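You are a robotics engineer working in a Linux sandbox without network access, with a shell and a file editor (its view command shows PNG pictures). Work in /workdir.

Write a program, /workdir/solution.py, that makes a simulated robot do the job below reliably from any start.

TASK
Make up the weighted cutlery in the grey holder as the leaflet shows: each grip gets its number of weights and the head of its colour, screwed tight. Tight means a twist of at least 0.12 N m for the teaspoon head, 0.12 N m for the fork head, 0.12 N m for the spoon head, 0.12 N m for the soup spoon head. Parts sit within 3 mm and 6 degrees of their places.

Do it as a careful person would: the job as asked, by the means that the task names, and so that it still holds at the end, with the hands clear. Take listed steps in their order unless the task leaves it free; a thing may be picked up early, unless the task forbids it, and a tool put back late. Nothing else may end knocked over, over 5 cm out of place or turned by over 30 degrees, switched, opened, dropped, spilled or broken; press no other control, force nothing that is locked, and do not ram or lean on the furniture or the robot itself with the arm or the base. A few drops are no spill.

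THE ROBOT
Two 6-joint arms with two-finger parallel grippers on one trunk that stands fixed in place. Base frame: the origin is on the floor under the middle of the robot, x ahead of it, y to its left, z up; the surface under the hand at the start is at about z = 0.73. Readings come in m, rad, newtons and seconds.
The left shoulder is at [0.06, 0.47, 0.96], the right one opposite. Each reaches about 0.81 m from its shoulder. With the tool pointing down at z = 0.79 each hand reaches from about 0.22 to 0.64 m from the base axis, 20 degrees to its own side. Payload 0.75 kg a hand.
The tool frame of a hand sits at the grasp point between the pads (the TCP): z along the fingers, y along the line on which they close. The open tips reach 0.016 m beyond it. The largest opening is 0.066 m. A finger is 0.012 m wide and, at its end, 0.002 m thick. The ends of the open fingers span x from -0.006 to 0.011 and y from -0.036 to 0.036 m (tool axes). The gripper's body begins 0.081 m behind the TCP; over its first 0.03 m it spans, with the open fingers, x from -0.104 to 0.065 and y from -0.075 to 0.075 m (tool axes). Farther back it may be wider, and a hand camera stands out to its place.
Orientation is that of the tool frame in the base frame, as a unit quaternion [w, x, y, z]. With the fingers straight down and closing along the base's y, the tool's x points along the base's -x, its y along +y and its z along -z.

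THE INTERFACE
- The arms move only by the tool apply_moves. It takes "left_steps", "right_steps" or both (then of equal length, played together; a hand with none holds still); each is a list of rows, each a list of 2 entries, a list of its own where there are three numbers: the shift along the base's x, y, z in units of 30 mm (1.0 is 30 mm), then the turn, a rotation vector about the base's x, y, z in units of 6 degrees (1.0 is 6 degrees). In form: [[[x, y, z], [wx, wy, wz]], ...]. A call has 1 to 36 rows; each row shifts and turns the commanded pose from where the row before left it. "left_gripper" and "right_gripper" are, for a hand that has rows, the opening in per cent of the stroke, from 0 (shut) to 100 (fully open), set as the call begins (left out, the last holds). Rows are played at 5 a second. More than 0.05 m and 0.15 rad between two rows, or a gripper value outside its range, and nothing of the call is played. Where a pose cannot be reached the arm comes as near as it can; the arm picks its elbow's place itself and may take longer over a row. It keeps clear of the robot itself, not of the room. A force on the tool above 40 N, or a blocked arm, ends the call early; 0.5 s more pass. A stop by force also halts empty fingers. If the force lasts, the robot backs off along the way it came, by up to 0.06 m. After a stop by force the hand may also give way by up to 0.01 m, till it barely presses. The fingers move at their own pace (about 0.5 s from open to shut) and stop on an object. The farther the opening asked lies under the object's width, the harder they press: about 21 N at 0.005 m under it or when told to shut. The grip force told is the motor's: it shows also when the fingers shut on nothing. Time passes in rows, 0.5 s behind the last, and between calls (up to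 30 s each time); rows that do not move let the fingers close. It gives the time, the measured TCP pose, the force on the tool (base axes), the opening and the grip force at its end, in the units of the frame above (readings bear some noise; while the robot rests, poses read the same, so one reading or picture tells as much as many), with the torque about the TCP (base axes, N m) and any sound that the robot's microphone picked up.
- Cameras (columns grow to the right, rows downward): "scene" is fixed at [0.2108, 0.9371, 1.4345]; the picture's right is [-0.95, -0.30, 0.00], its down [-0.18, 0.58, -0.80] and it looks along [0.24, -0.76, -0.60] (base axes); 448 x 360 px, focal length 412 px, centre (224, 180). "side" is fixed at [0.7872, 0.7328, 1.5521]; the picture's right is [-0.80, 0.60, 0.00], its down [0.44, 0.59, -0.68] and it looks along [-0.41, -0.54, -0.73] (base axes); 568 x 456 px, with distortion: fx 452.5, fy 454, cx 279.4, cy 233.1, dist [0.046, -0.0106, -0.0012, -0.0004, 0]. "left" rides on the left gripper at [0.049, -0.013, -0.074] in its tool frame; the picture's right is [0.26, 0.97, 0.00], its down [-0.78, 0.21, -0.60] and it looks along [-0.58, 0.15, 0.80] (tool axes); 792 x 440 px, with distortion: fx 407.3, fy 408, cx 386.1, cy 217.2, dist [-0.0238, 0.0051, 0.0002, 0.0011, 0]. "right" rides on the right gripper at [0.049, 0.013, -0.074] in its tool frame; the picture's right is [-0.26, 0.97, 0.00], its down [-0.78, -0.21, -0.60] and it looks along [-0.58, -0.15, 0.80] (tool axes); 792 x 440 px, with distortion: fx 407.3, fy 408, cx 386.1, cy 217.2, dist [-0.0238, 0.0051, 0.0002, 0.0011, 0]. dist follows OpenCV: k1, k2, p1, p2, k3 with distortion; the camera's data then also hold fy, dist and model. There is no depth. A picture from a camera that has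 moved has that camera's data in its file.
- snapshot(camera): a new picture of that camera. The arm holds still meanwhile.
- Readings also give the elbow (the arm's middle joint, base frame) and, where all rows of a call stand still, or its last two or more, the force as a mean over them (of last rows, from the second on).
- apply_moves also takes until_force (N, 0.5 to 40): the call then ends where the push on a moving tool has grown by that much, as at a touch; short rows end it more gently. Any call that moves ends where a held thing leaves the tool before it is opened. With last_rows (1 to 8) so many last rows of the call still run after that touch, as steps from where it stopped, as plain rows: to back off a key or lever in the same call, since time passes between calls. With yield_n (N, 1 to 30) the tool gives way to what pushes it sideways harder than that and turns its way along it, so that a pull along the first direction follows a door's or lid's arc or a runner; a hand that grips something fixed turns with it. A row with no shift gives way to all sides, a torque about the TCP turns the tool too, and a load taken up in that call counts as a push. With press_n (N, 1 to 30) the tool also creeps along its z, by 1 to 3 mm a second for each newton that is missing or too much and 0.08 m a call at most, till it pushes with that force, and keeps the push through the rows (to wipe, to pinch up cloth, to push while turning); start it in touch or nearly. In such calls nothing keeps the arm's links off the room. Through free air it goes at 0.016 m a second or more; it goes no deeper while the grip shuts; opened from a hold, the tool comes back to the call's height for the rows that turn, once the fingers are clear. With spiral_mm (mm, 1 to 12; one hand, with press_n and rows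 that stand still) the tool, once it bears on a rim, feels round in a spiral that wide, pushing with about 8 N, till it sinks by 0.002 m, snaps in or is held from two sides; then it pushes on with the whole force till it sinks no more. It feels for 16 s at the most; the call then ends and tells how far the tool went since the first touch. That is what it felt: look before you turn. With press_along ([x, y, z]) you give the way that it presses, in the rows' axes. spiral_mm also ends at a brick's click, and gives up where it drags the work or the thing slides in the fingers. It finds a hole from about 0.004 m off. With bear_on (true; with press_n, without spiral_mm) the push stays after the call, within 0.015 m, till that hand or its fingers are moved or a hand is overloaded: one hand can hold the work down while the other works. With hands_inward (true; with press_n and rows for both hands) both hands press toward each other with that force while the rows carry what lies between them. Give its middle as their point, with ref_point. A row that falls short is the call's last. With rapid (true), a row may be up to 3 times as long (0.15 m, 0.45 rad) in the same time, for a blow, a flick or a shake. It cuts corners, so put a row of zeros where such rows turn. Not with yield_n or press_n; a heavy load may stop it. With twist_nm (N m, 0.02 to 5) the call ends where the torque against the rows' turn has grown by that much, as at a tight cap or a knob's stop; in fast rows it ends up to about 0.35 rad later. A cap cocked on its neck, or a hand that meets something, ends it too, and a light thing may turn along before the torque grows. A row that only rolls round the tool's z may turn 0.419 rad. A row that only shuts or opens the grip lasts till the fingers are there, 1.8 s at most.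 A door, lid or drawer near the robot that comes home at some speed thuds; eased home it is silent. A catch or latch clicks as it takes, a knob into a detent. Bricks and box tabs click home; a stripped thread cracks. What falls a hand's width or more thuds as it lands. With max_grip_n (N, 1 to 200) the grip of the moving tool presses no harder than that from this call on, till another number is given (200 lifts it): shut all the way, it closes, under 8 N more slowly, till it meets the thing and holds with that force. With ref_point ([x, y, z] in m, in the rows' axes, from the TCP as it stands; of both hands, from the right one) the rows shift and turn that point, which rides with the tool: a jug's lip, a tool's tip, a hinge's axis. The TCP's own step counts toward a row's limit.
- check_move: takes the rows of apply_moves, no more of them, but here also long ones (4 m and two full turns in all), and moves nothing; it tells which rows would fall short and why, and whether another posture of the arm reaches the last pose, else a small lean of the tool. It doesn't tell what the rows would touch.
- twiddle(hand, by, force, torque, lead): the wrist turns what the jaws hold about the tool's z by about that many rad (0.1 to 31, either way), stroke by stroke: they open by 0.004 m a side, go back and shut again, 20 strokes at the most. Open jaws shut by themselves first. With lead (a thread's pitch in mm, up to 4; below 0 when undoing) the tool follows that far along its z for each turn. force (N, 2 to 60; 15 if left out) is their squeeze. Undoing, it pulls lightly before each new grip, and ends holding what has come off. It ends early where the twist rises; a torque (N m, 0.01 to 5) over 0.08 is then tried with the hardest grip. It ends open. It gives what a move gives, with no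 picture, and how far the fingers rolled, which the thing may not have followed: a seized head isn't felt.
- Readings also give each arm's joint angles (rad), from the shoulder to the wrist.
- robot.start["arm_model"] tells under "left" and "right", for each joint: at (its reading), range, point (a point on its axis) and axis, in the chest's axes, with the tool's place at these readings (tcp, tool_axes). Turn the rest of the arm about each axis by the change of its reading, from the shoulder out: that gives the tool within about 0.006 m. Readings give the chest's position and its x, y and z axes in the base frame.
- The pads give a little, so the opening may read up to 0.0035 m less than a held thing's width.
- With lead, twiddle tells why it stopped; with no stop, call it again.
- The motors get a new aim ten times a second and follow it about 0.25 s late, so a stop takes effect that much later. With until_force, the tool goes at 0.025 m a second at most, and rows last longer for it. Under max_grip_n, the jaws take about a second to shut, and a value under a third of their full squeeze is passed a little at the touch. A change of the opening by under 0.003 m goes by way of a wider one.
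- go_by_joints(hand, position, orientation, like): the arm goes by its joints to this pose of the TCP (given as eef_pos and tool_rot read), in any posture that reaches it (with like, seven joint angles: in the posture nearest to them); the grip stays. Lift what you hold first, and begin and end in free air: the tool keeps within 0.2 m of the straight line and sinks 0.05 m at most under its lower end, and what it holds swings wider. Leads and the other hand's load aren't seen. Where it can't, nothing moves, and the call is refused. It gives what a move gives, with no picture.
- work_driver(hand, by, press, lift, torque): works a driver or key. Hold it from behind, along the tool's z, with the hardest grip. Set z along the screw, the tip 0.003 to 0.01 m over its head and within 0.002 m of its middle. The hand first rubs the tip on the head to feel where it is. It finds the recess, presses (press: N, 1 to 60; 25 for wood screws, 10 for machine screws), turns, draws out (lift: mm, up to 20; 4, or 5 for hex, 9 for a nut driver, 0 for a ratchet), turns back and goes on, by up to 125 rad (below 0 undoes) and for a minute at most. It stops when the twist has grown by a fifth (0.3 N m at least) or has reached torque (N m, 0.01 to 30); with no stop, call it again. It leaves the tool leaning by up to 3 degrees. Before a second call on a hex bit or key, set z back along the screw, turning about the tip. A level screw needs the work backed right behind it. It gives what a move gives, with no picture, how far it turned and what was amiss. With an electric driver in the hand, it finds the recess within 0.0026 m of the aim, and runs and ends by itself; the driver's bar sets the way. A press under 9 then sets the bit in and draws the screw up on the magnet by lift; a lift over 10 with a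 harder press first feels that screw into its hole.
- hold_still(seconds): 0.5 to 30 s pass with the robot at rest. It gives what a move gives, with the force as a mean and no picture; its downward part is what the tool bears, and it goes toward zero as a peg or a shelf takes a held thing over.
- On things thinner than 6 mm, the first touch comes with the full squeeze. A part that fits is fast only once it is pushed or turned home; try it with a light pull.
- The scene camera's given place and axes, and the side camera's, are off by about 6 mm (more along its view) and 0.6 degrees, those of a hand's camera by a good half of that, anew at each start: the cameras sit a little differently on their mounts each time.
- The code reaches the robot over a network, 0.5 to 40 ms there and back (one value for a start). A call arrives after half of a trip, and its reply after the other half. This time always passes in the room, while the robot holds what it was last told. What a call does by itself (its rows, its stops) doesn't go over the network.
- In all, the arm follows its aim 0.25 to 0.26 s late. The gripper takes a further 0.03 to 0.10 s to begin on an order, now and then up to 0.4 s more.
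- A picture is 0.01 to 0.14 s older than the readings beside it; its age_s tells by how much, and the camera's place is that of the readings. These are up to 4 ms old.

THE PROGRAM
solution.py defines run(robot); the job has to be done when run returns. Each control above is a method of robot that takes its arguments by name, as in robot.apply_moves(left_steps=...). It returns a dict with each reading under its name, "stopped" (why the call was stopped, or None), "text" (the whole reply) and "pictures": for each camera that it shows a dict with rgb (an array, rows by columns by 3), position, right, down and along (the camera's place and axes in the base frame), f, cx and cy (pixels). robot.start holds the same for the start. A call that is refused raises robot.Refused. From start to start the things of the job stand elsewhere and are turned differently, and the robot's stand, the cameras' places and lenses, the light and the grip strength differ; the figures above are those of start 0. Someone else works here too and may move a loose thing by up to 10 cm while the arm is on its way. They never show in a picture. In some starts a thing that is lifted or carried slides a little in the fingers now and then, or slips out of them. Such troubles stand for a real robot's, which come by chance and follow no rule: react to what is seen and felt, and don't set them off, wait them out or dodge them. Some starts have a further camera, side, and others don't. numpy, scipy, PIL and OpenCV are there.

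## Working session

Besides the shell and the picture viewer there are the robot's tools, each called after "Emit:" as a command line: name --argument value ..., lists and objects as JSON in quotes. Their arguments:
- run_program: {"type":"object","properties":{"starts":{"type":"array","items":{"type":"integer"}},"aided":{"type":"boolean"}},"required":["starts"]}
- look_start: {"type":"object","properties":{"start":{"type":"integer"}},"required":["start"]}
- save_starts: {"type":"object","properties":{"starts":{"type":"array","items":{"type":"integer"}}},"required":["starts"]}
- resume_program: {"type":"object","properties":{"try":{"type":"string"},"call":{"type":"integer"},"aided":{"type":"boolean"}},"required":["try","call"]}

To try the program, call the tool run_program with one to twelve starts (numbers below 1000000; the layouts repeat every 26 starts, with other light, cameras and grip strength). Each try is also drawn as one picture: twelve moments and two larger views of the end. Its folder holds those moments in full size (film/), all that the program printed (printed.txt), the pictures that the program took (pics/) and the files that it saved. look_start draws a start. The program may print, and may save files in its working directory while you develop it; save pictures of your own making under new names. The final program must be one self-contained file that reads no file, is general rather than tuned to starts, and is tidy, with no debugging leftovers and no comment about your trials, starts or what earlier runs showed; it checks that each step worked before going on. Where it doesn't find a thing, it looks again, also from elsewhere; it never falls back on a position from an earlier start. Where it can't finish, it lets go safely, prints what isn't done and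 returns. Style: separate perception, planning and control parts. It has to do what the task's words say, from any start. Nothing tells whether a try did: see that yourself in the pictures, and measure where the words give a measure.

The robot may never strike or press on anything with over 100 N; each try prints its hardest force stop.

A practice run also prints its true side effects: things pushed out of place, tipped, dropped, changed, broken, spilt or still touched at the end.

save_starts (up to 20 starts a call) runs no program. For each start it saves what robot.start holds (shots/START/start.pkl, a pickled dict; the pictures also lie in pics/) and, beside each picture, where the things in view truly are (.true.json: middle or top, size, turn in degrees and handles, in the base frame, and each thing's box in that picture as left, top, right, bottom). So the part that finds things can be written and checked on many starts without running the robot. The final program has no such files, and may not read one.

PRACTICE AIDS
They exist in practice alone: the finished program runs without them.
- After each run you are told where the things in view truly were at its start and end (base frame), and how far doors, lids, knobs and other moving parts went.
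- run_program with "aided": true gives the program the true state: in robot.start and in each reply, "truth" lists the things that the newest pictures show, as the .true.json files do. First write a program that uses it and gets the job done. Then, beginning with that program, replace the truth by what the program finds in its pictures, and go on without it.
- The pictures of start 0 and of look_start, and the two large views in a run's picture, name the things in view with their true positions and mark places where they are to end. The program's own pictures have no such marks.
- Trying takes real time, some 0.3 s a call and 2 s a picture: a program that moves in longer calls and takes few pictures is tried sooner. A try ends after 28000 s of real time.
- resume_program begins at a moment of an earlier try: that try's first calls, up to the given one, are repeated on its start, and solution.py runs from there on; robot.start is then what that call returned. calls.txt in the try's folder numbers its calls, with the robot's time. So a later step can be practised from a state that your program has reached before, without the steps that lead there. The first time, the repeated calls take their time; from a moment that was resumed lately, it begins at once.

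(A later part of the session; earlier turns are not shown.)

```bash
cd /workdir && wc -l src/*.py tools/*.py && cat src/a_common.py src/b_kinematics.py
```

```text
   151 src/a_common.py
   144 src/b_kinematics.py
   320 src/c_vision.py
   379 src/d_world.py
   308 src/e_planning.py
   101 src/f_control.py
   104 src/g_job.py
    98 tools/ba.py
     8 tools/build.py
    18 tools/col.py
    25 tools/dev.py
    40 tools/dims.py
    36 tools/exp_head.py
    38 tools/exp_kin.py
    25 tools/fing.py
    43 tools/fing2.py
    47 tools/fitkin.py
    31 tools/lib.py
    20 tools/m1.py
    12 tools/m2.py
    56 tools/off.py
  2004 total
"""Makes up the weighted cutlery: grips into the holder, weights into the grips, heads screwed on.

Parts of this file: geometry, kinematics, perception, planning, control, and the job itself.
Lengths are in m, angles in rad, and a pose is a 4 x 4 matrix. A part's own frame has its origin
in the middle of its foot and z along its length.
"""
import functools
from collections import namedtuple

import cv2
import numpy as np
import scipy.sparse as sparse
from scipy.sparse.linalg import spsolve
from scipy.spatial import ConvexHull
from scipy.spatial.transform import Rotation

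MM = 0.001
DEG = np.pi / 180
HANDS = ("left", "right")
EX, EY, EZ = np.eye(3)
TABLE_Z = 0.73
TABLE_AREA = np.array([[0.20, -0.58], [0.86, 0.68]])

# What the leaflet asks for, in the order of its steps and of the holder's sockets.
RECIPE = {"yellow": 1, "green": 2, "blue": 3, "red": 4}

# Sizes of the parts.
GRIP_SIDE, GRIP_LENGTH = 28 * MM, 108 * MM
WEIGHT_RADIUS, WEIGHT_LENGTH = 8 * MM, 20 * MM
STUB_RADIUS, STUB_LENGTH = 7.5 * MM, 14.3 * MM
COLLAR_RADIUS, COLLAR_TOP = 13.7 * MM, 29.8 * MM
HEAD_LENGTH = {"yellow": 103 * MM, "green": 123 * MM, "blue": 119 * MM, "red": 115 * MM}
BOWL_RADIUS = {"yellow": 13 * MM, "green": 13 * MM, "blue": 19 * MM, "red": 23 * MM}
SOCKET_PITCH, SOCKET_SIDE, SOCKET_RIM, PLATE_TOP = 66 * MM, 40.8 * MM, 39.3 * MM, 8 * MM
RACK_SIZE = np.array([46.5, 233.6, 22]) * MM
LEAFLET_SIZE, LEAFLET_LEAN = (0.42, 0.30), 30 * DEG


# ======================================================================================
# Geometry
# ======================================================================================

def rotation(vector):
    """Rotation matrices from rotation vectors of any leading shape."""
    vector = np.asarray(vector, float)
    return Rotation.from_rotvec(vector.reshape(-1, 3)).as_matrix().reshape(vector.shape + (3,))


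def rotation_vector(matrix):
    return Rotation.from_matrix(matrix.reshape(-1, 3, 3)).as_rotvec().reshape(matrix.shape[:-1])


def about(axis, angle):
    return rotation(np.multiply.outer(angle, axis))


def transposed(matrix):
    return np.swapaxes(matrix, -1, -2)


def times(matrix, vector):
    return np.einsum("...ij,...j->...i", matrix, vector)


def unit(vector):
    return vector / np.maximum(np.linalg.norm(vector, axis=-1, keepdims=True), 1e-12)


def wrapped(angle, period=2 * np.pi):
    return (angle + period / 2) % period - period / 2


def pose(turn=np.eye(3), place=(0.0, 0.0, 0.0)):
    place = np.asarray(place, float)
    out = np.zeros(np.broadcast_shapes(turn.shape[:-2], place.shape[:-1]) + (4, 4))
    out[..., :3, :3], out[..., :3, 3], out[..., 3, 3] = turn, place, 1.0
    return out


def inverse(frame):
    turn = transposed(frame[..., :3, :3])
    return pose(turn, -times(turn, frame[..., :3, 3]))


def carried(frame, points):
    """Points of a frame, expressed in the frame's parent."""
    return points @ transposed(frame[..., :3, :3]) + (
        frame[..., :3, 3] if np.ndim(points) == 1 else frame[..., None, :3, 3])


def shifted(frame, offset):
    return pose(frame[..., :3, :3], frame[..., :3, 3] + offset)


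def nudged(frame, twist):
    """The frame turned about its own origin by twist[:3] and shifted by twist[3:]."""
    return pose(rotation(twist[..., :3]) @ frame[..., :3, :3], frame[..., :3, 3] + twist[..., 3:])


def difference(frame, base):
    """The twist that nudges base onto frame."""
    turn = rotation_vector(frame[..., :3, :3] @ transposed(base[..., :3, :3]))
    return np.concatenate([turn, frame[..., :3, 3] - base[..., :3, 3]], -1)


def turned_about(frame, point, turn):
    return pose(turn @ frame[..., :3, :3], point + times(turn, frame[..., :3, 3] - point))


def aligning(source, target):
    """The smallest rotation that takes one unit vector onto another."""
    cross = np.cross(source, target)
    return rotation(unit(cross) * np.arctan2(np.linalg.norm(cross), source @ target))


def heading(vector):
    return np.arctan2(vector[..., 1], vector[..., 0])


def cross_matrix(vector):
    return np.cross(np.eye(3), vector[..., None, :])


def grid(*axes):
    return np.stack(np.meshgrid(*axes, indexing="ij"), -1).reshape(-1, len(axes))


def box(low, high):
    return grid(*zip(low, high)).astype(float)


def lathe(profile, sides=24):
    """Corners of a body of revolution about z with the given (radius, z) profile."""
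    angles = np.arange(sides) * 2 * np.pi / sides
    return np.concatenate([np.c_[r * np.cos(angles), r * np.sin(angles), np.full(sides, z)]
                           for r, z in profile])


def rounded_box(low, high, radius):
    ball = lathe([(np.cos(a), np.sin(a)) for a in np.linspace(-np.pi / 2, np.pi / 2, 7)], 12)
    corners = box(np.add(low, radius), np.subtract(high, radius))
    points = (corners[:, None] + radius * ball).reshape(-1, 3)
    return points[ConvexHull(points).vertices]


def faces(corners):
    """The planes (n, c) of a convex body, n . x + c <= 0 inside, padded to twelve."""
    planes = np.unique(np.round(ConvexHull(corners).equations, 6), axis=0)
    return np.resize(planes, (12, 4))


# ======================================================================================
# Kinematics
# ======================================================================================

FINGER_END = 15.5 * MM
PAD_X = 3.5 * MM


def finger_bodies(width):
    """Corners of the convex pieces of both fingers in the tool frame, at an opening."""
    blade = np.array([[x, y, FINGER_END] for x in (-0.5 * MM, 9 * MM) for y in (0, 2 * MM)]
                     + [[x, y, -81 * MM] for x in (-35 * MM, 29 * MM) for y in (0, 43 * MM)])
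    knuckle = box(np.array([10, 0, -81]) * MM, np.array([36, 45, -42]) * MM)
    return [(piece + EY * width / 2) * [1, side, 1] for piece in (blade, knuckle) for side in (-1, 1)]


def tool_turn(azimuth, lean):
    """Fingers down, then leaned to point towards the azimuth; they close along a level line."""
    return about(EZ, azimuth) @ about(EY, np.pi - np.asarray(lean, float))


class Arm:
    """One arm: its nominal chain, and what the pictures have shown about how it departs from it.

    errors holds six joint offsets, the sag of the three pitch joints under their load, a shift of
    the shoulder, and the turn and shift of the camera on its mount.
    """

    SPREAD = np.r_[np.array([1.5, 0.8, 1.0, 4.0, 1.0, 4.0, 0.05, 0.3, 0.6]) * DEG,
                   np.array([6, 6, 6]) * MM, np.full(3, 0.3 * DEG), np.full(3, 3.5 * MM)]
    MOUNT = slice(12, 18)

    def __init__(self, hand, start):
        model = start["arm_model"][hand]
        points, limits = np.array(model["point"]), np.delete(model["range"], 2, 0)
        self.hand = hand
        self.sign = np.sign(model["axis"][0][2])
        self.shoulder = points[1] + start["chest position"]
        self.low, self.high = limits.T
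        upper = about(EY, -model["at"][1]) @ about(EZ, -self.sign * model["at"][0]) @ (points[3] - points[1])
        self.upper = upper * [1, 0, 1]
        self.forearm = np.linalg.norm(points[5] - points[3])
        self.wrist = np.linalg.norm(model["tcp"] - points[5])
        picture = start["pictures"][hand]
        tool = pose(np.transpose(model["tool_axes"]), start[hand + "_eef_pos"])
        self.mount = inverse(tool) @ pose(camera_axes(picture), picture["position"])
        self.errors = np.zeros(18)
        self.prior = np.zeros(18)
        self.information = np.diag(self.SPREAD ** -2.0)

    def chain(self, joints):
        """A point on each joint's axis, the axes, and the tool's pose."""
        q, s = np.moveaxis(joints, -1, 0), self.sign
        waist = about(EZ, s * q[0])
        upper = waist @ about(EY, q[1])
        fore = upper @ about(EY, q[2])
        rolled = fore @ about(EZ, s * q[3])
        tool = rolled @ about(EY, q[4]) @ about(EZ, s * q[5])
        elbow = self.shoulder + upper @ self.upper
        wrist = elbow + fore[..., 2] * self.forearm
        shoulder = np.broadcast_to(self.shoulder, elbow.shape)
        points = np.stack([shoulder, shoulder, elbow, wrist, wrist, wrist], -2)
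        axes = np.stack([s * waist[..., 2], waist[..., 1], waist[..., 1], s * fore[..., 2],
                         rolled[..., 1], s * tool[..., 2]], -2)
        return points, axes, pose(tool, wrist + tool[..., 2] * self.wrist)

    def forward(self, joints):
        return self.chain(joints)[2]

    def loads(self, joints):
        """Rough gravity torque on the shoulder, elbow and wrist pitch."""
        points, axes, tool = self.chain(joints)
        shoulder, elbow, wrist = points[..., 1, :], points[..., 2, :], points[..., 3, :]
        centres = [(shoulder + elbow) / 2, (elbow + wrist) / 2, (wrist + tool[..., :3, 3]) / 2]
        return np.stack([sum(np.sum(axes[..., j, :] * np.cross(c - points[..., j, :], -7.5 * EZ), -1)
                             for c in centres[k:]) for k, j in enumerate((1, 2, 4))], -1)

    def joint_errors(self, joints):
        out = np.zeros_like(joints) + self.errors[:6]
        out[..., [1, 2, 4]] += self.errors[6:9] * self.loads(joints)
        return out

    def true_pose(self, joints, read=None):
        """Where the tool truly is at these joint readings; read is the finer reading of its pose."""
        bent = shifted(self.forward(joints + self.joint_errors(joints)), self.errors[9:12])
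        return bent if read is None else nudged(bent, difference(read, self.forward(joints)))

    def camera_mount(self):
        return nudged(self.mount, self.errors[self.MOUNT])

    def camera(self, joints, read):
        """The camera's true poses, and how their twists change with the errors."""
        tool = self.true_pose(joints, read)
        camera = tool @ self.camera_mount()
        points, axes, _ = self.chain(joints + self.joint_errors(joints))
        slope = np.zeros((len(joints), 6, 18))
        slope[:, :3, :6] = transposed(axes)
        slope[:, 3:, :6] = transposed(np.cross(axes, camera[:, None, :3, 3] - points))
        slope[:, :, 6:9] = slope[:, :, [1, 2, 4]] * self.loads(joints)[:, None]
        slope[:, 3:, 9:12] = np.eye(3)
        slope[:, :3, 12:15] = slope[:, 3:, 15:18] = tool[:, :3, :3]
        return camera, slope

    def backward(self, tool):
        """Nominal joint angles for tool poses, elbow up and wrist bent down; NaN out of reach."""
        wrist = tool[..., :3, 3] - tool[..., :3, 2] * self.wrist - self.shoulder
        upper, crank = np.linalg.norm(self.upper), np.arctan2(self.upper[0], self.upper[2])
        cosine = (np.sum(wrist ** 2, -1) - upper ** 2 - self.forearm ** 2) / (2 * upper * self.forearm)
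        bend = np.arccos(np.clip(cosine, -1, 1))
        waist = heading(wrist)
        pitch = (np.arctan2(np.hypot(wrist[..., 0], wrist[..., 1]), wrist[..., 2]) - crank
                 - np.arctan2(self.forearm * np.sin(bend), upper + self.forearm * np.cos(bend)))
        rest = transposed(about(EZ, waist) @ about(EY, pitch + bend + crank)) @ tool[..., :3, :3]
        joints = np.stack([self.sign * waist, pitch, bend + crank, self.sign * heading(rest[..., 2]),
                           np.arccos(np.clip(rest[..., 2, 2], -1, 1)),
                           self.sign * np.arctan2(rest[..., 2, 1], -rest[..., 2, 0])], -1)
        return np.where(np.abs(cosine)[..., None] <= 1, joints, np.nan)

    def joints_for(self, tool):
        """Joint readings at which the tool truly has these poses; NaN out of reach."""
        joints = self.backward(shifted(tool, -self.errors[9:12]))
        return joints - self.joint_errors(np.nan_to_num(joints))

    def slack(self, joints):
        """How far postures keep from the joints' ends, a stretched arm and a straight wrist."""
        ends = np.minimum(joints - self.low, self.high - joints).min(-1)
        least = np.minimum(ends, np.minimum(joints[..., 2] - 0.35, joints[..., 4] - 0.15))
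        return np.nan_to_num(np.minimum(least, 1.9 - np.abs(joints[..., 3])), nan=-1.0)


def camera_axes(picture):
    axes = np.transpose([picture["right"], picture["down"], picture["along"]])
    return Rotation.from_matrix(axes).as_matrix()


def joints_read(reading, hand):
    return np.delete(reading[hand + "_joint angles"], 2)


def pose_read(reading, hand):
    turn = Rotation.from_quat(np.roll(reading[hand + "_tool_rot"], -1)).as_matrix()
    return pose(turn, reading[hand + "_eef_pos"])
```

```bash
cd /workdir && cat src/c_vision.py
```

```text
# ======================================================================================
# Perception: pictures, outlines and their fit
# ======================================================================================

LIGHT, DARK, RED, GOLD, GREEN, BLUE, WOOD = range(7)
TINT = {"yellow": GOLD, "green": GREEN, "blue": BLUE, "red": RED, "brass": GOLD, "wood": WOOD}
LABEL_X, LABEL_HALF = -34.1 * MM, np.array([8.2, 29.5, 0]) * MM


def socket_place(colour):
    """The middle of a socket's floor in the holder's frame."""
    return np.array([0.0, (1.5 - list(RECIPE).index(colour)) * SOCKET_PITCH, PLATE_TOP])


def label_place(colour):
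    return socket_place(colour) + EX * LABEL_X


class Shape:
    """A thing's look: convex pieces, each with a tint, and coarse solids that hide what is behind."""

    def __init__(self, pieces):
        self.pieces = pieces
        slabs = np.array([EX, EY, EZ, unit(EX + EY), unit(EX - EY), EZ])
        normals = np.r_[slabs, -slabs]
        self.solids = np.array([np.c_[normals, -(corners @ normals.T).max(0)] for corners, _ in pieces])
        self.tints = np.array([tint for _, tint in pieces])
        corners = np.concatenate([corners for corners, _ in pieces])
        self.middle = (corners.min(0) + corners.max(0)) / 2
        self.radius = np.linalg.norm(corners - self.middle, axis=1).max()


@functools.cache
def make_shape(kind, colour):
    if kind == "grip":
        half = GRIP_SIDE / 2
        return Shape([(rounded_box([-half, -half, 0], [half, half, GRIP_LENGTH], 4.5 * MM), TINT[colour])])
    if kind == "weight":
        r, h, c = WEIGHT_RADIUS, WEIGHT_LENGTH, 1 * MM
        return Shape([(lathe([(r - c, 0), (r, c), (r, h - c), (r - c, h)]), GOLD)])
    if kind == "head":
        r = COLLAR_RADIUS
        collar = lathe([(r, STUB_LENGTH), (r, COLLAR_TOP), (r / 2, COLLAR_TOP + 4 * MM)])
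        stub = lathe([(STUB_RADIUS - MM, 0), (STUB_RADIUS, MM), (STUB_RADIUS, STUB_LENGTH)])
        return Shape([(collar, TINT[colour]), (stub, TINT[colour])])
    if kind == "rack":
        return Shape([(box(RACK_SIZE * [-0.5, -0.5, 0], RACK_SIZE * [0.5, 0.5, 1]), WOOD)])
    pieces = [(box([-11.8, side * 131.7, 0], [11.8, side * 153.7, 3]) * MM, DARK) for side in (-1, 1)]
    pieces += [(box([-45.3, y, 0], [27.65, y + 87.8, 6.3]) * MM, DARK) for y in (-131.7, -43.9, 43.9)]
    for name in RECIPE:
        half = SOCKET_SIDE / 2
        pieces += [(socket_place(name) + box([-half, -half, 0], [half, half, SOCKET_RIM - PLATE_TOP]), DARK),
                   (label_place(name) + box(-LABEL_HALF, LABEL_HALF), TINT[name])]
    return Shape(pieces)


def planes_in(frame, solids):
    """Solids given in a frame, expressed in the frame's parent."""
    normals = solids[..., :3] @ frame[:3, :3].T
    return np.concatenate([normals, solids[..., 3:] - normals @ frame[:3, 3:]], -1)


def ray_depths(rays, solids):
    """For rays (x, y, 1) from the camera: the depth at which each enters each solid, or infinity."""
    planes = solids.transpose(1, 0, 2).astype(np.float32)
    slope = planes[..., :3] @ rays.T.astype(np.float32) + np.float32(1e-12)
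    depth = -planes[..., 3:] / slope
    enter, leave = np.where(slope < 0, depth, 0).max(0), np.where(slope > 0, depth, np.inf).min(0)
    return np.where(enter <= leave, enter, np.inf).T


class View:
    """One picture of a hand camera, split into tints, with the arm's readings at that moment."""

    def __init__(self, arm, reading, picture):
        self.arm = arm
        self.joints = joints_read(reading, arm.hand)
        self.read = pose(camera_axes(picture) @ arm.mount[:3, :3].T, reading[arm.hand + "_eef_pos"])
        self.width = reading[arm.hand + "_grip_width"]
        self.focal = np.array([picture["f"], picture.get("fy", picture["f"])])
        self.centre = np.array([picture["cx"], picture["cy"]])
        self.distortion = np.array(picture.get("dist", np.zeros(5)), float)
        self.rgb = np.ascontiguousarray(picture["rgb"])
        self.size = np.array(self.rgb.shape[1::-1])
        self.white, self.tints, self.hue = self.split(self.rgb)
        self.fingers = np.array([faces(corners) for corners in finger_bodies(self.width)])
        self.jitter = np.zeros(6)
        self.camera = arm.true_pose(self.joints, self.read) @ arm.camera_mount()

    @staticmethod
    def split(rgb):
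        """The colour of the table, and each pixel's tint and hue after balancing by it."""
        image = cv2.GaussianBlur(rgb, (0, 0), 0.6).astype(np.float32)
        sample = image[::4, ::4].reshape(-1, 3)
        plain = sample[sample.min(1) >= 0.7 * sample.max(1)]
        white = np.median(plain[plain.max(1) >= 0.6 * np.percentile(plain.max(1), 95)], 0) + 1
        hue, saturation, value = cv2.split(cv2.cvtColor(image / white, cv2.COLOR_RGB2HSV))
        tints = np.where(value < 0.47, DARK, LIGHT).astype(np.uint8)
        lit = saturation * value > 0.05
        for tint, low, high, least in ((RED, 0, 16, 0.42), (RED, 340, 360, 0.42), (WOOD, 22, 39, 0.25),
                                       (GOLD, 36, 62, 0.54), (GREEN, 100, 165, 0.34), (BLUE, 200, 245, 0.42)):
            tints[lit & (hue >= low) & (hue <= high) & (saturation > least)] = tint
        return white, tints, np.minimum(hue, 255).astype(np.uint8)

    def local(self, frame):
        """A pose as the arm's model has to aim at it, near where this picture was taken."""
        modelled = self.arm.true_pose(self.joints, self.read) @ self.arm.camera_mount()
        return modelled @ inverse(self.camera) @ frame

    def project(self, points):
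        """Pixels of points given in the camera's frame."""
        depth = np.maximum(points[..., 2], 1e-3)
        x, y = points[..., 0] / depth, points[..., 1] / depth
        k1, k2, p1, p2, _ = self.distortion
        square = np.minimum(x * x + y * y, 4.0)
        scale = 1 + square * (k1 + k2 * square) + 2 * (p2 * x + p1 * y)
        return np.stack([x * scale + p2 * square, y * scale + p1 * square], -1) * self.focal + self.centre

    def rays(self, pixels):
        rays = np.concatenate([(pixels - self.centre) / self.focal, np.ones_like(pixels[..., :1])], -1)
        for _ in range(3):
            rays[..., :2] += (pixels - self.project(rays)) / self.focal
        return rays

    def on_level(self, pixels, z):
        """Where the rays through these pixels meet a level plane."""
        rays, eye = self.rays(np.asarray(pixels, float)) @ self.camera[:3, :3].T, self.camera[:3, 3]
        return eye + rays * (z - eye[2]) / np.minimum(rays[..., 2:], -0.02)

    def contains(self, pixels, border=3):
        return np.all((pixels >= border) & (pixels <= self.size - 1 - border), -1)

    def sample(self, image, pixels, how=cv2.INTER_LINEAR):
        return cv2.remap(image, pixels.astype(np.float32), None, how, borderMode=cv2.BORDER_REPLICATE)

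    def finger_solids(self):
        return planes_in(inverse(self.arm.camera_mount()), self.fingers)

    def free_of_fingers(self):
        """A mask of the pixels that are well clear of the fingers."""
        coarse = grid(np.arange(0, self.size[1], 8.0), np.arange(0, self.size[0], 8.0))[:, ::-1] + 4
        free = np.isinf(ray_depths(self.rays(coarse), self.finger_solids())).all(1)
        free = cv2.erode(free.reshape(-1, len(range(0, self.size[0], 8))).astype(np.uint8), np.ones((5, 5)))
        return cv2.resize(free, None, fx=8, fy=8, interpolation=cv2.INTER_NEAREST)

    def sharpened(self, pixels, normals, offsets):
        """Edge offsets along the normals, refined to the middle of the step in colour."""
        steps = np.arange(-2.5, 2.6, 0.5)
        for _ in range(2):
            line = pixels[:, None] + (offsets[:, None] + steps)[..., None] * normals[:, None]
            profile = self.sample(self.rgb, line).astype(float)
            rise = np.einsum("nsc,nc->ns", np.diff(profile, axis=1), profile[:, -1] - profile[:, 0])
            rise = np.maximum(rise, 0) ** 1.5 + 1e-9
            offsets = offsets + rise @ (steps[1:] - 0.25) / rise.sum(1)
        return offsets

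    def edges(self, pixels, normals, tints, reach):
        """Along each normal, the nearest place where the tint ends, and whether there is one."""
        steps = np.arange(-reach - 2, reach + 3)
        line = pixels[:, None] + steps[:, None] * normals[:, None]
        seen = self.sample(self.tints, line, cv2.INTER_NEAREST)
        inside = seen == tints[:, None]
        outside = ~inside & self.contains(line, 0)
        ends = inside[:, :-3] & inside[:, 1:-2] & outside[:, 2:-1] & outside[:, 3:]
        places = steps[1:-2] + 0.5
        nearest = np.where(ends, np.abs(places), np.inf).argmin(1)
        return self.sharpened(pixels, normals, places[nearest]), ends.any(1)


def outline(view, shape, placed):
    """Points on the outlines of a shape placed in the camera's frame: place, pixel, normal, piece."""
    found = []
    for index, (corners, _) in enumerate(shape.pieces):
        points = carried(placed, corners)
        if points[:, 2].min() < 0.01:
            continue
        flat = points[:, :2] / points[:, 2:] * view.focal
        order = cv2.convexHull(flat.astype(np.float32), returnPoints=False).ravel()
        run = np.r_[0, np.cumsum(np.linalg.norm(np.roll(flat[order], -1, 0) - flat[order], axis=1))]
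        if run[-1] < 12:
            continue
        at = np.arange(1.0, run[-1], np.clip(run[-1] / 70, 3.0, 9.0))
        side = np.searchsorted(run, at, "right") - 1
        start, end = points[order[side]], points[np.roll(order, -1)[side]]
        share = ((at - run[side]) / (run[side + 1] - run[side]))[:, None]
        share = share * start[:, 2:] / (share * start[:, 2:] + (1 - share) * end[:, 2:])
        found.append(np.c_[start + share * (end - start), end - start, np.full(len(at), index)])
    found = np.concatenate(found) if found else np.zeros((0, 7))
    pixels = view.project(found[:, :3])
    found, pixels = found[view.contains(pixels)], pixels[view.contains(pixels)]
    along = unit(view.project(found[:, :3] + 1e-4 * unit(found[:, 3:6])) - pixels)
    return found[:, :3], pixels, along[:, ::-1] * [1, -1], found[:, 6].astype(int)


def pixel_slopes(view, places, normals, origin):
    """How pixels move along their normals when the points are nudged about an origin."""
    pull = np.c_[normals * view.focal, -np.sum(normals * view.focal * places[:, :2], 1) / places[:, 2]]
    pull /= places[:, 2:]
    return np.c_[np.cross(places - origin, pull), pull]


def edge_rows(view, shape, placed, others, reach):
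    """Slopes and offsets of the outline's edges that were found, and how many were to be seen.

    others holds the solids of all else in the camera's frame, and their tints.
    """
    places, pixels, normals, piece = outline(view, shape, placed)
    if len(places) == 0:
        return np.zeros((0, 6)), np.zeros(0), 0
    solids = np.concatenate([planes_in(placed, shape.solids), others[0]])
    tints, own = np.r_[shape.tints, others[1]], shape.tints[piece]
    foreign = np.arange(len(solids)) != piece[:, None]
    rays, outward = places / places[:, 2:], np.c_[normals / view.focal, np.zeros(len(normals))]
    beyond, within = ray_depths(rays + 3 * outward, solids), ray_depths(rays - 2 * outward, solids)
    hidden = np.minimum(beyond, within) < places[:, 2:] * 0.975
    merged = np.isfinite(beyond) & ((tints == own[:, None]) | (own[:, None] == DARK))
    clear = ~np.any((hidden | merged) & foreign, 1)
    if not clear.any():
        return np.zeros((0, 6)), np.zeros(0), 0
    places, pixels, normals = places[clear], pixels[clear], normals[clear]
    offsets, found = view.edges(pixels, normals, own[clear], reach)
    return pixel_slopes(view, places, normals, placed[:3, 3])[found], offsets[found], len(places)


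class Fit:
    """A shape's pose fitted to its outline in one or more views.

    sights is a list of (view, camera pose, others). spread tells how far each part of the twist may
    go from the guess, and search how far off the outline is looked for at first.
    """

    EDGE_NOISE, SWELL = 0.5, 0.3

    def __init__(self, shape, guess, spread, sights, search):
        self.pose = guess
        for share in (1.0, 0.7, 0.3, 0.0):
            rows = []
            for view, camera, others in sights:
                placed = inverse(camera) @ self.pose
                depth = max(carried(placed, shape.middle)[2], 0.05)
                reach = int(np.clip(share * search * view.focal[0] / depth, 3, 45))
                slopes, offsets, count = edge_rows(view, shape, placed, others, reach)
                rows.append((slopes @ np.kron(np.eye(2), camera[:3, :3].T), offsets, count, reach))
            step = self.step(rows, difference(self.pose, guess), spread)
            self.pose = nudged(self.pose, step)
        self.rows = [(slopes, offsets - slopes @ step) for slopes, offsets, _, _ in rows]
        self.expected = np.array([row[2] for row in rows])
        self.matched = np.array([np.sum(np.abs(offsets) < 1.3) for _, offsets in self.rows])
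        self.quality = self.matched.sum() / max(self.expected.sum(), 1)
        self.convincing = self.quality >= 0.55 and self.matched.sum() >= 12
        self.beyond_doubt = self.quality >= 0.8 and self.matched.sum() >= min(60, 0.6 * sum(
            len(outline(view, shape, inverse(camera) @ self.pose)[0]) for view, camera, _ in sights))

    def step(self, rows, drift, spread):
        slopes, offsets = (np.concatenate([row[k] for row in rows]) for k in (0, 1))
        scale = np.concatenate([np.full(len(row[1]), row[3] / 3.0) for row in rows])
        step = np.zeros(6)
        for narrowing in (1.5, 1.0, 0.7):
            noise = self.EDGE_NOISE * scale
            weights = 1 / (1 + ((offsets - slopes @ step) / (narrowing * scale)) ** 2) ** 2 / noise ** 2
            normal = slopes.T @ (slopes * weights[:, None]) + np.diag(spread ** -2.0)
            step = np.linalg.solve(normal, slopes.T @ (weights * offsets) - drift / spread ** 2)
        return step

    def evidence(self, index):
        """One view's edges boiled down to (A, b): a twist x from the pose costs |A x - b|^2."""
        slopes, offsets = self.rows[index]
        weights = 1 / (1 + (offsets / 0.8) ** 2) / self.EDGE_NOISE
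        table = np.c_[np.ones(len(offsets)), slopes, offsets] * weights[:, None]
        upper = np.linalg.qr(np.r_[table, np.diag([1 / self.SWELL] + [1e-6] * 7)], "r")
        return upper[1:7, 1:7], upper[1:7, 7]


def finger_edges(width):
    """Points on the fingers' straight outline edges, and the edges' directions, in the tool frame."""
    lines = [([-0.3, -0.1, 16.0], [-20.35, 5.4, -40.0], np.linspace(0.06, 0.9, 16)),
             ([6.5, 0.05, 15.1], [-0.3, -0.1, 14.7], np.linspace(0.25, 0.8, 6)),
             ([16.2, 16.9, -20.0], [8.8, 1.74, 16.0], np.linspace(0.2, 0.94, 12))]
    points = np.concatenate([a + np.outer(t, np.subtract(b, a)) for a, b, t in lines]) * MM + EY * 0.495 * width
    along = np.concatenate([np.tile(np.subtract(b, a), (len(t), 1)) for a, b, t in lines])
    return np.r_[points, points * [1, -1, 1]], unit(np.r_[along, along * [-1, 1, -1]])


def fit_mount(arm, views):
    """Finds the camera's place on the hand from the outline of the open fingers."""
    points, along = finger_edges(views[0].width)
    view = views[0]
    bright = np.mean([v.rgb.max(2) / v.white.max() for v in views], 0).astype(np.float32)
    dark = np.log(cv2.GaussianBlur(bright, (0, 0), 0.6) + 0.12)

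    def seen_from(mount):
        places = carried(inverse(mount), points)
        pixels = view.project(places)
        ahead = unit(view.project(places + 1e-4 * along @ mount[:3, :3]) - pixels)
        return places, pixels, np.c_[-ahead[:, 1], ahead[:, 0]]

    places, _, normals = seen_from(arm.mount)
    shifts = grid(*[np.arange(-11, 11.1, 1.0) * MM] * 3)
    pixels = view.project(places - (shifts @ arm.mount[:3, :3])[:, None])
    contrast = view.sample(dark, pixels + 4 * normals) - view.sample(dark, pixels - 4 * normals)
    twist = np.r_[np.zeros(3), shifts[np.clip(contrast, -0.3, 0.6).mean(1).argmax()]]
    prior = np.diag(arm.SPREAD[arm.MOUNT] ** -2.0)
    for reach in (8, 6, 4, 3, 3):
        mount = nudged(arm.mount, twist)
        places, pixels, normals = seen_from(mount)
        steps = np.arange(-reach - 2, reach + 2.1, 0.5)
        rise = np.diff(view.sample(bright, pixels[:, None] + steps[:, None] * normals[:, None]), axis=1)
        peak = steps[cv2.blur(rise, (3, 1)).argmax(1)]
        near = np.maximum(rise, 0) * (np.abs(steps[1:] - 0.5 - peak[:, None]) < 1.6) + 1e-9
        offsets = near @ (steps[1:] - 0.25) / near.sum(1)
        slopes = -pixel_slopes(view, places, normals, 0.0) @ np.kron(np.eye(2), mount[:3, :3].T)
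        weights = view.contains(pixels, 6) * (near.sum(1) > 0.1) / (1 + (offsets / (reach / 4)) ** 2)
        information = slopes.T @ (slopes * weights[:, None]) + prior
        twist = twist + np.linalg.solve(information, slopes.T @ (weights * offsets) - prior @ twist)
    arm.errors[arm.MOUNT] = arm.prior[arm.MOUNT] = twist
    floor = np.diag(np.r_[np.full(3, 0.1 * DEG), np.full(3, 0.2 * MM)] ** 2)
    arm.information[arm.MOUNT, arm.MOUNT] = np.linalg.inv(np.linalg.inv(information) + floor)
    return weights.mean() > 0.5
```

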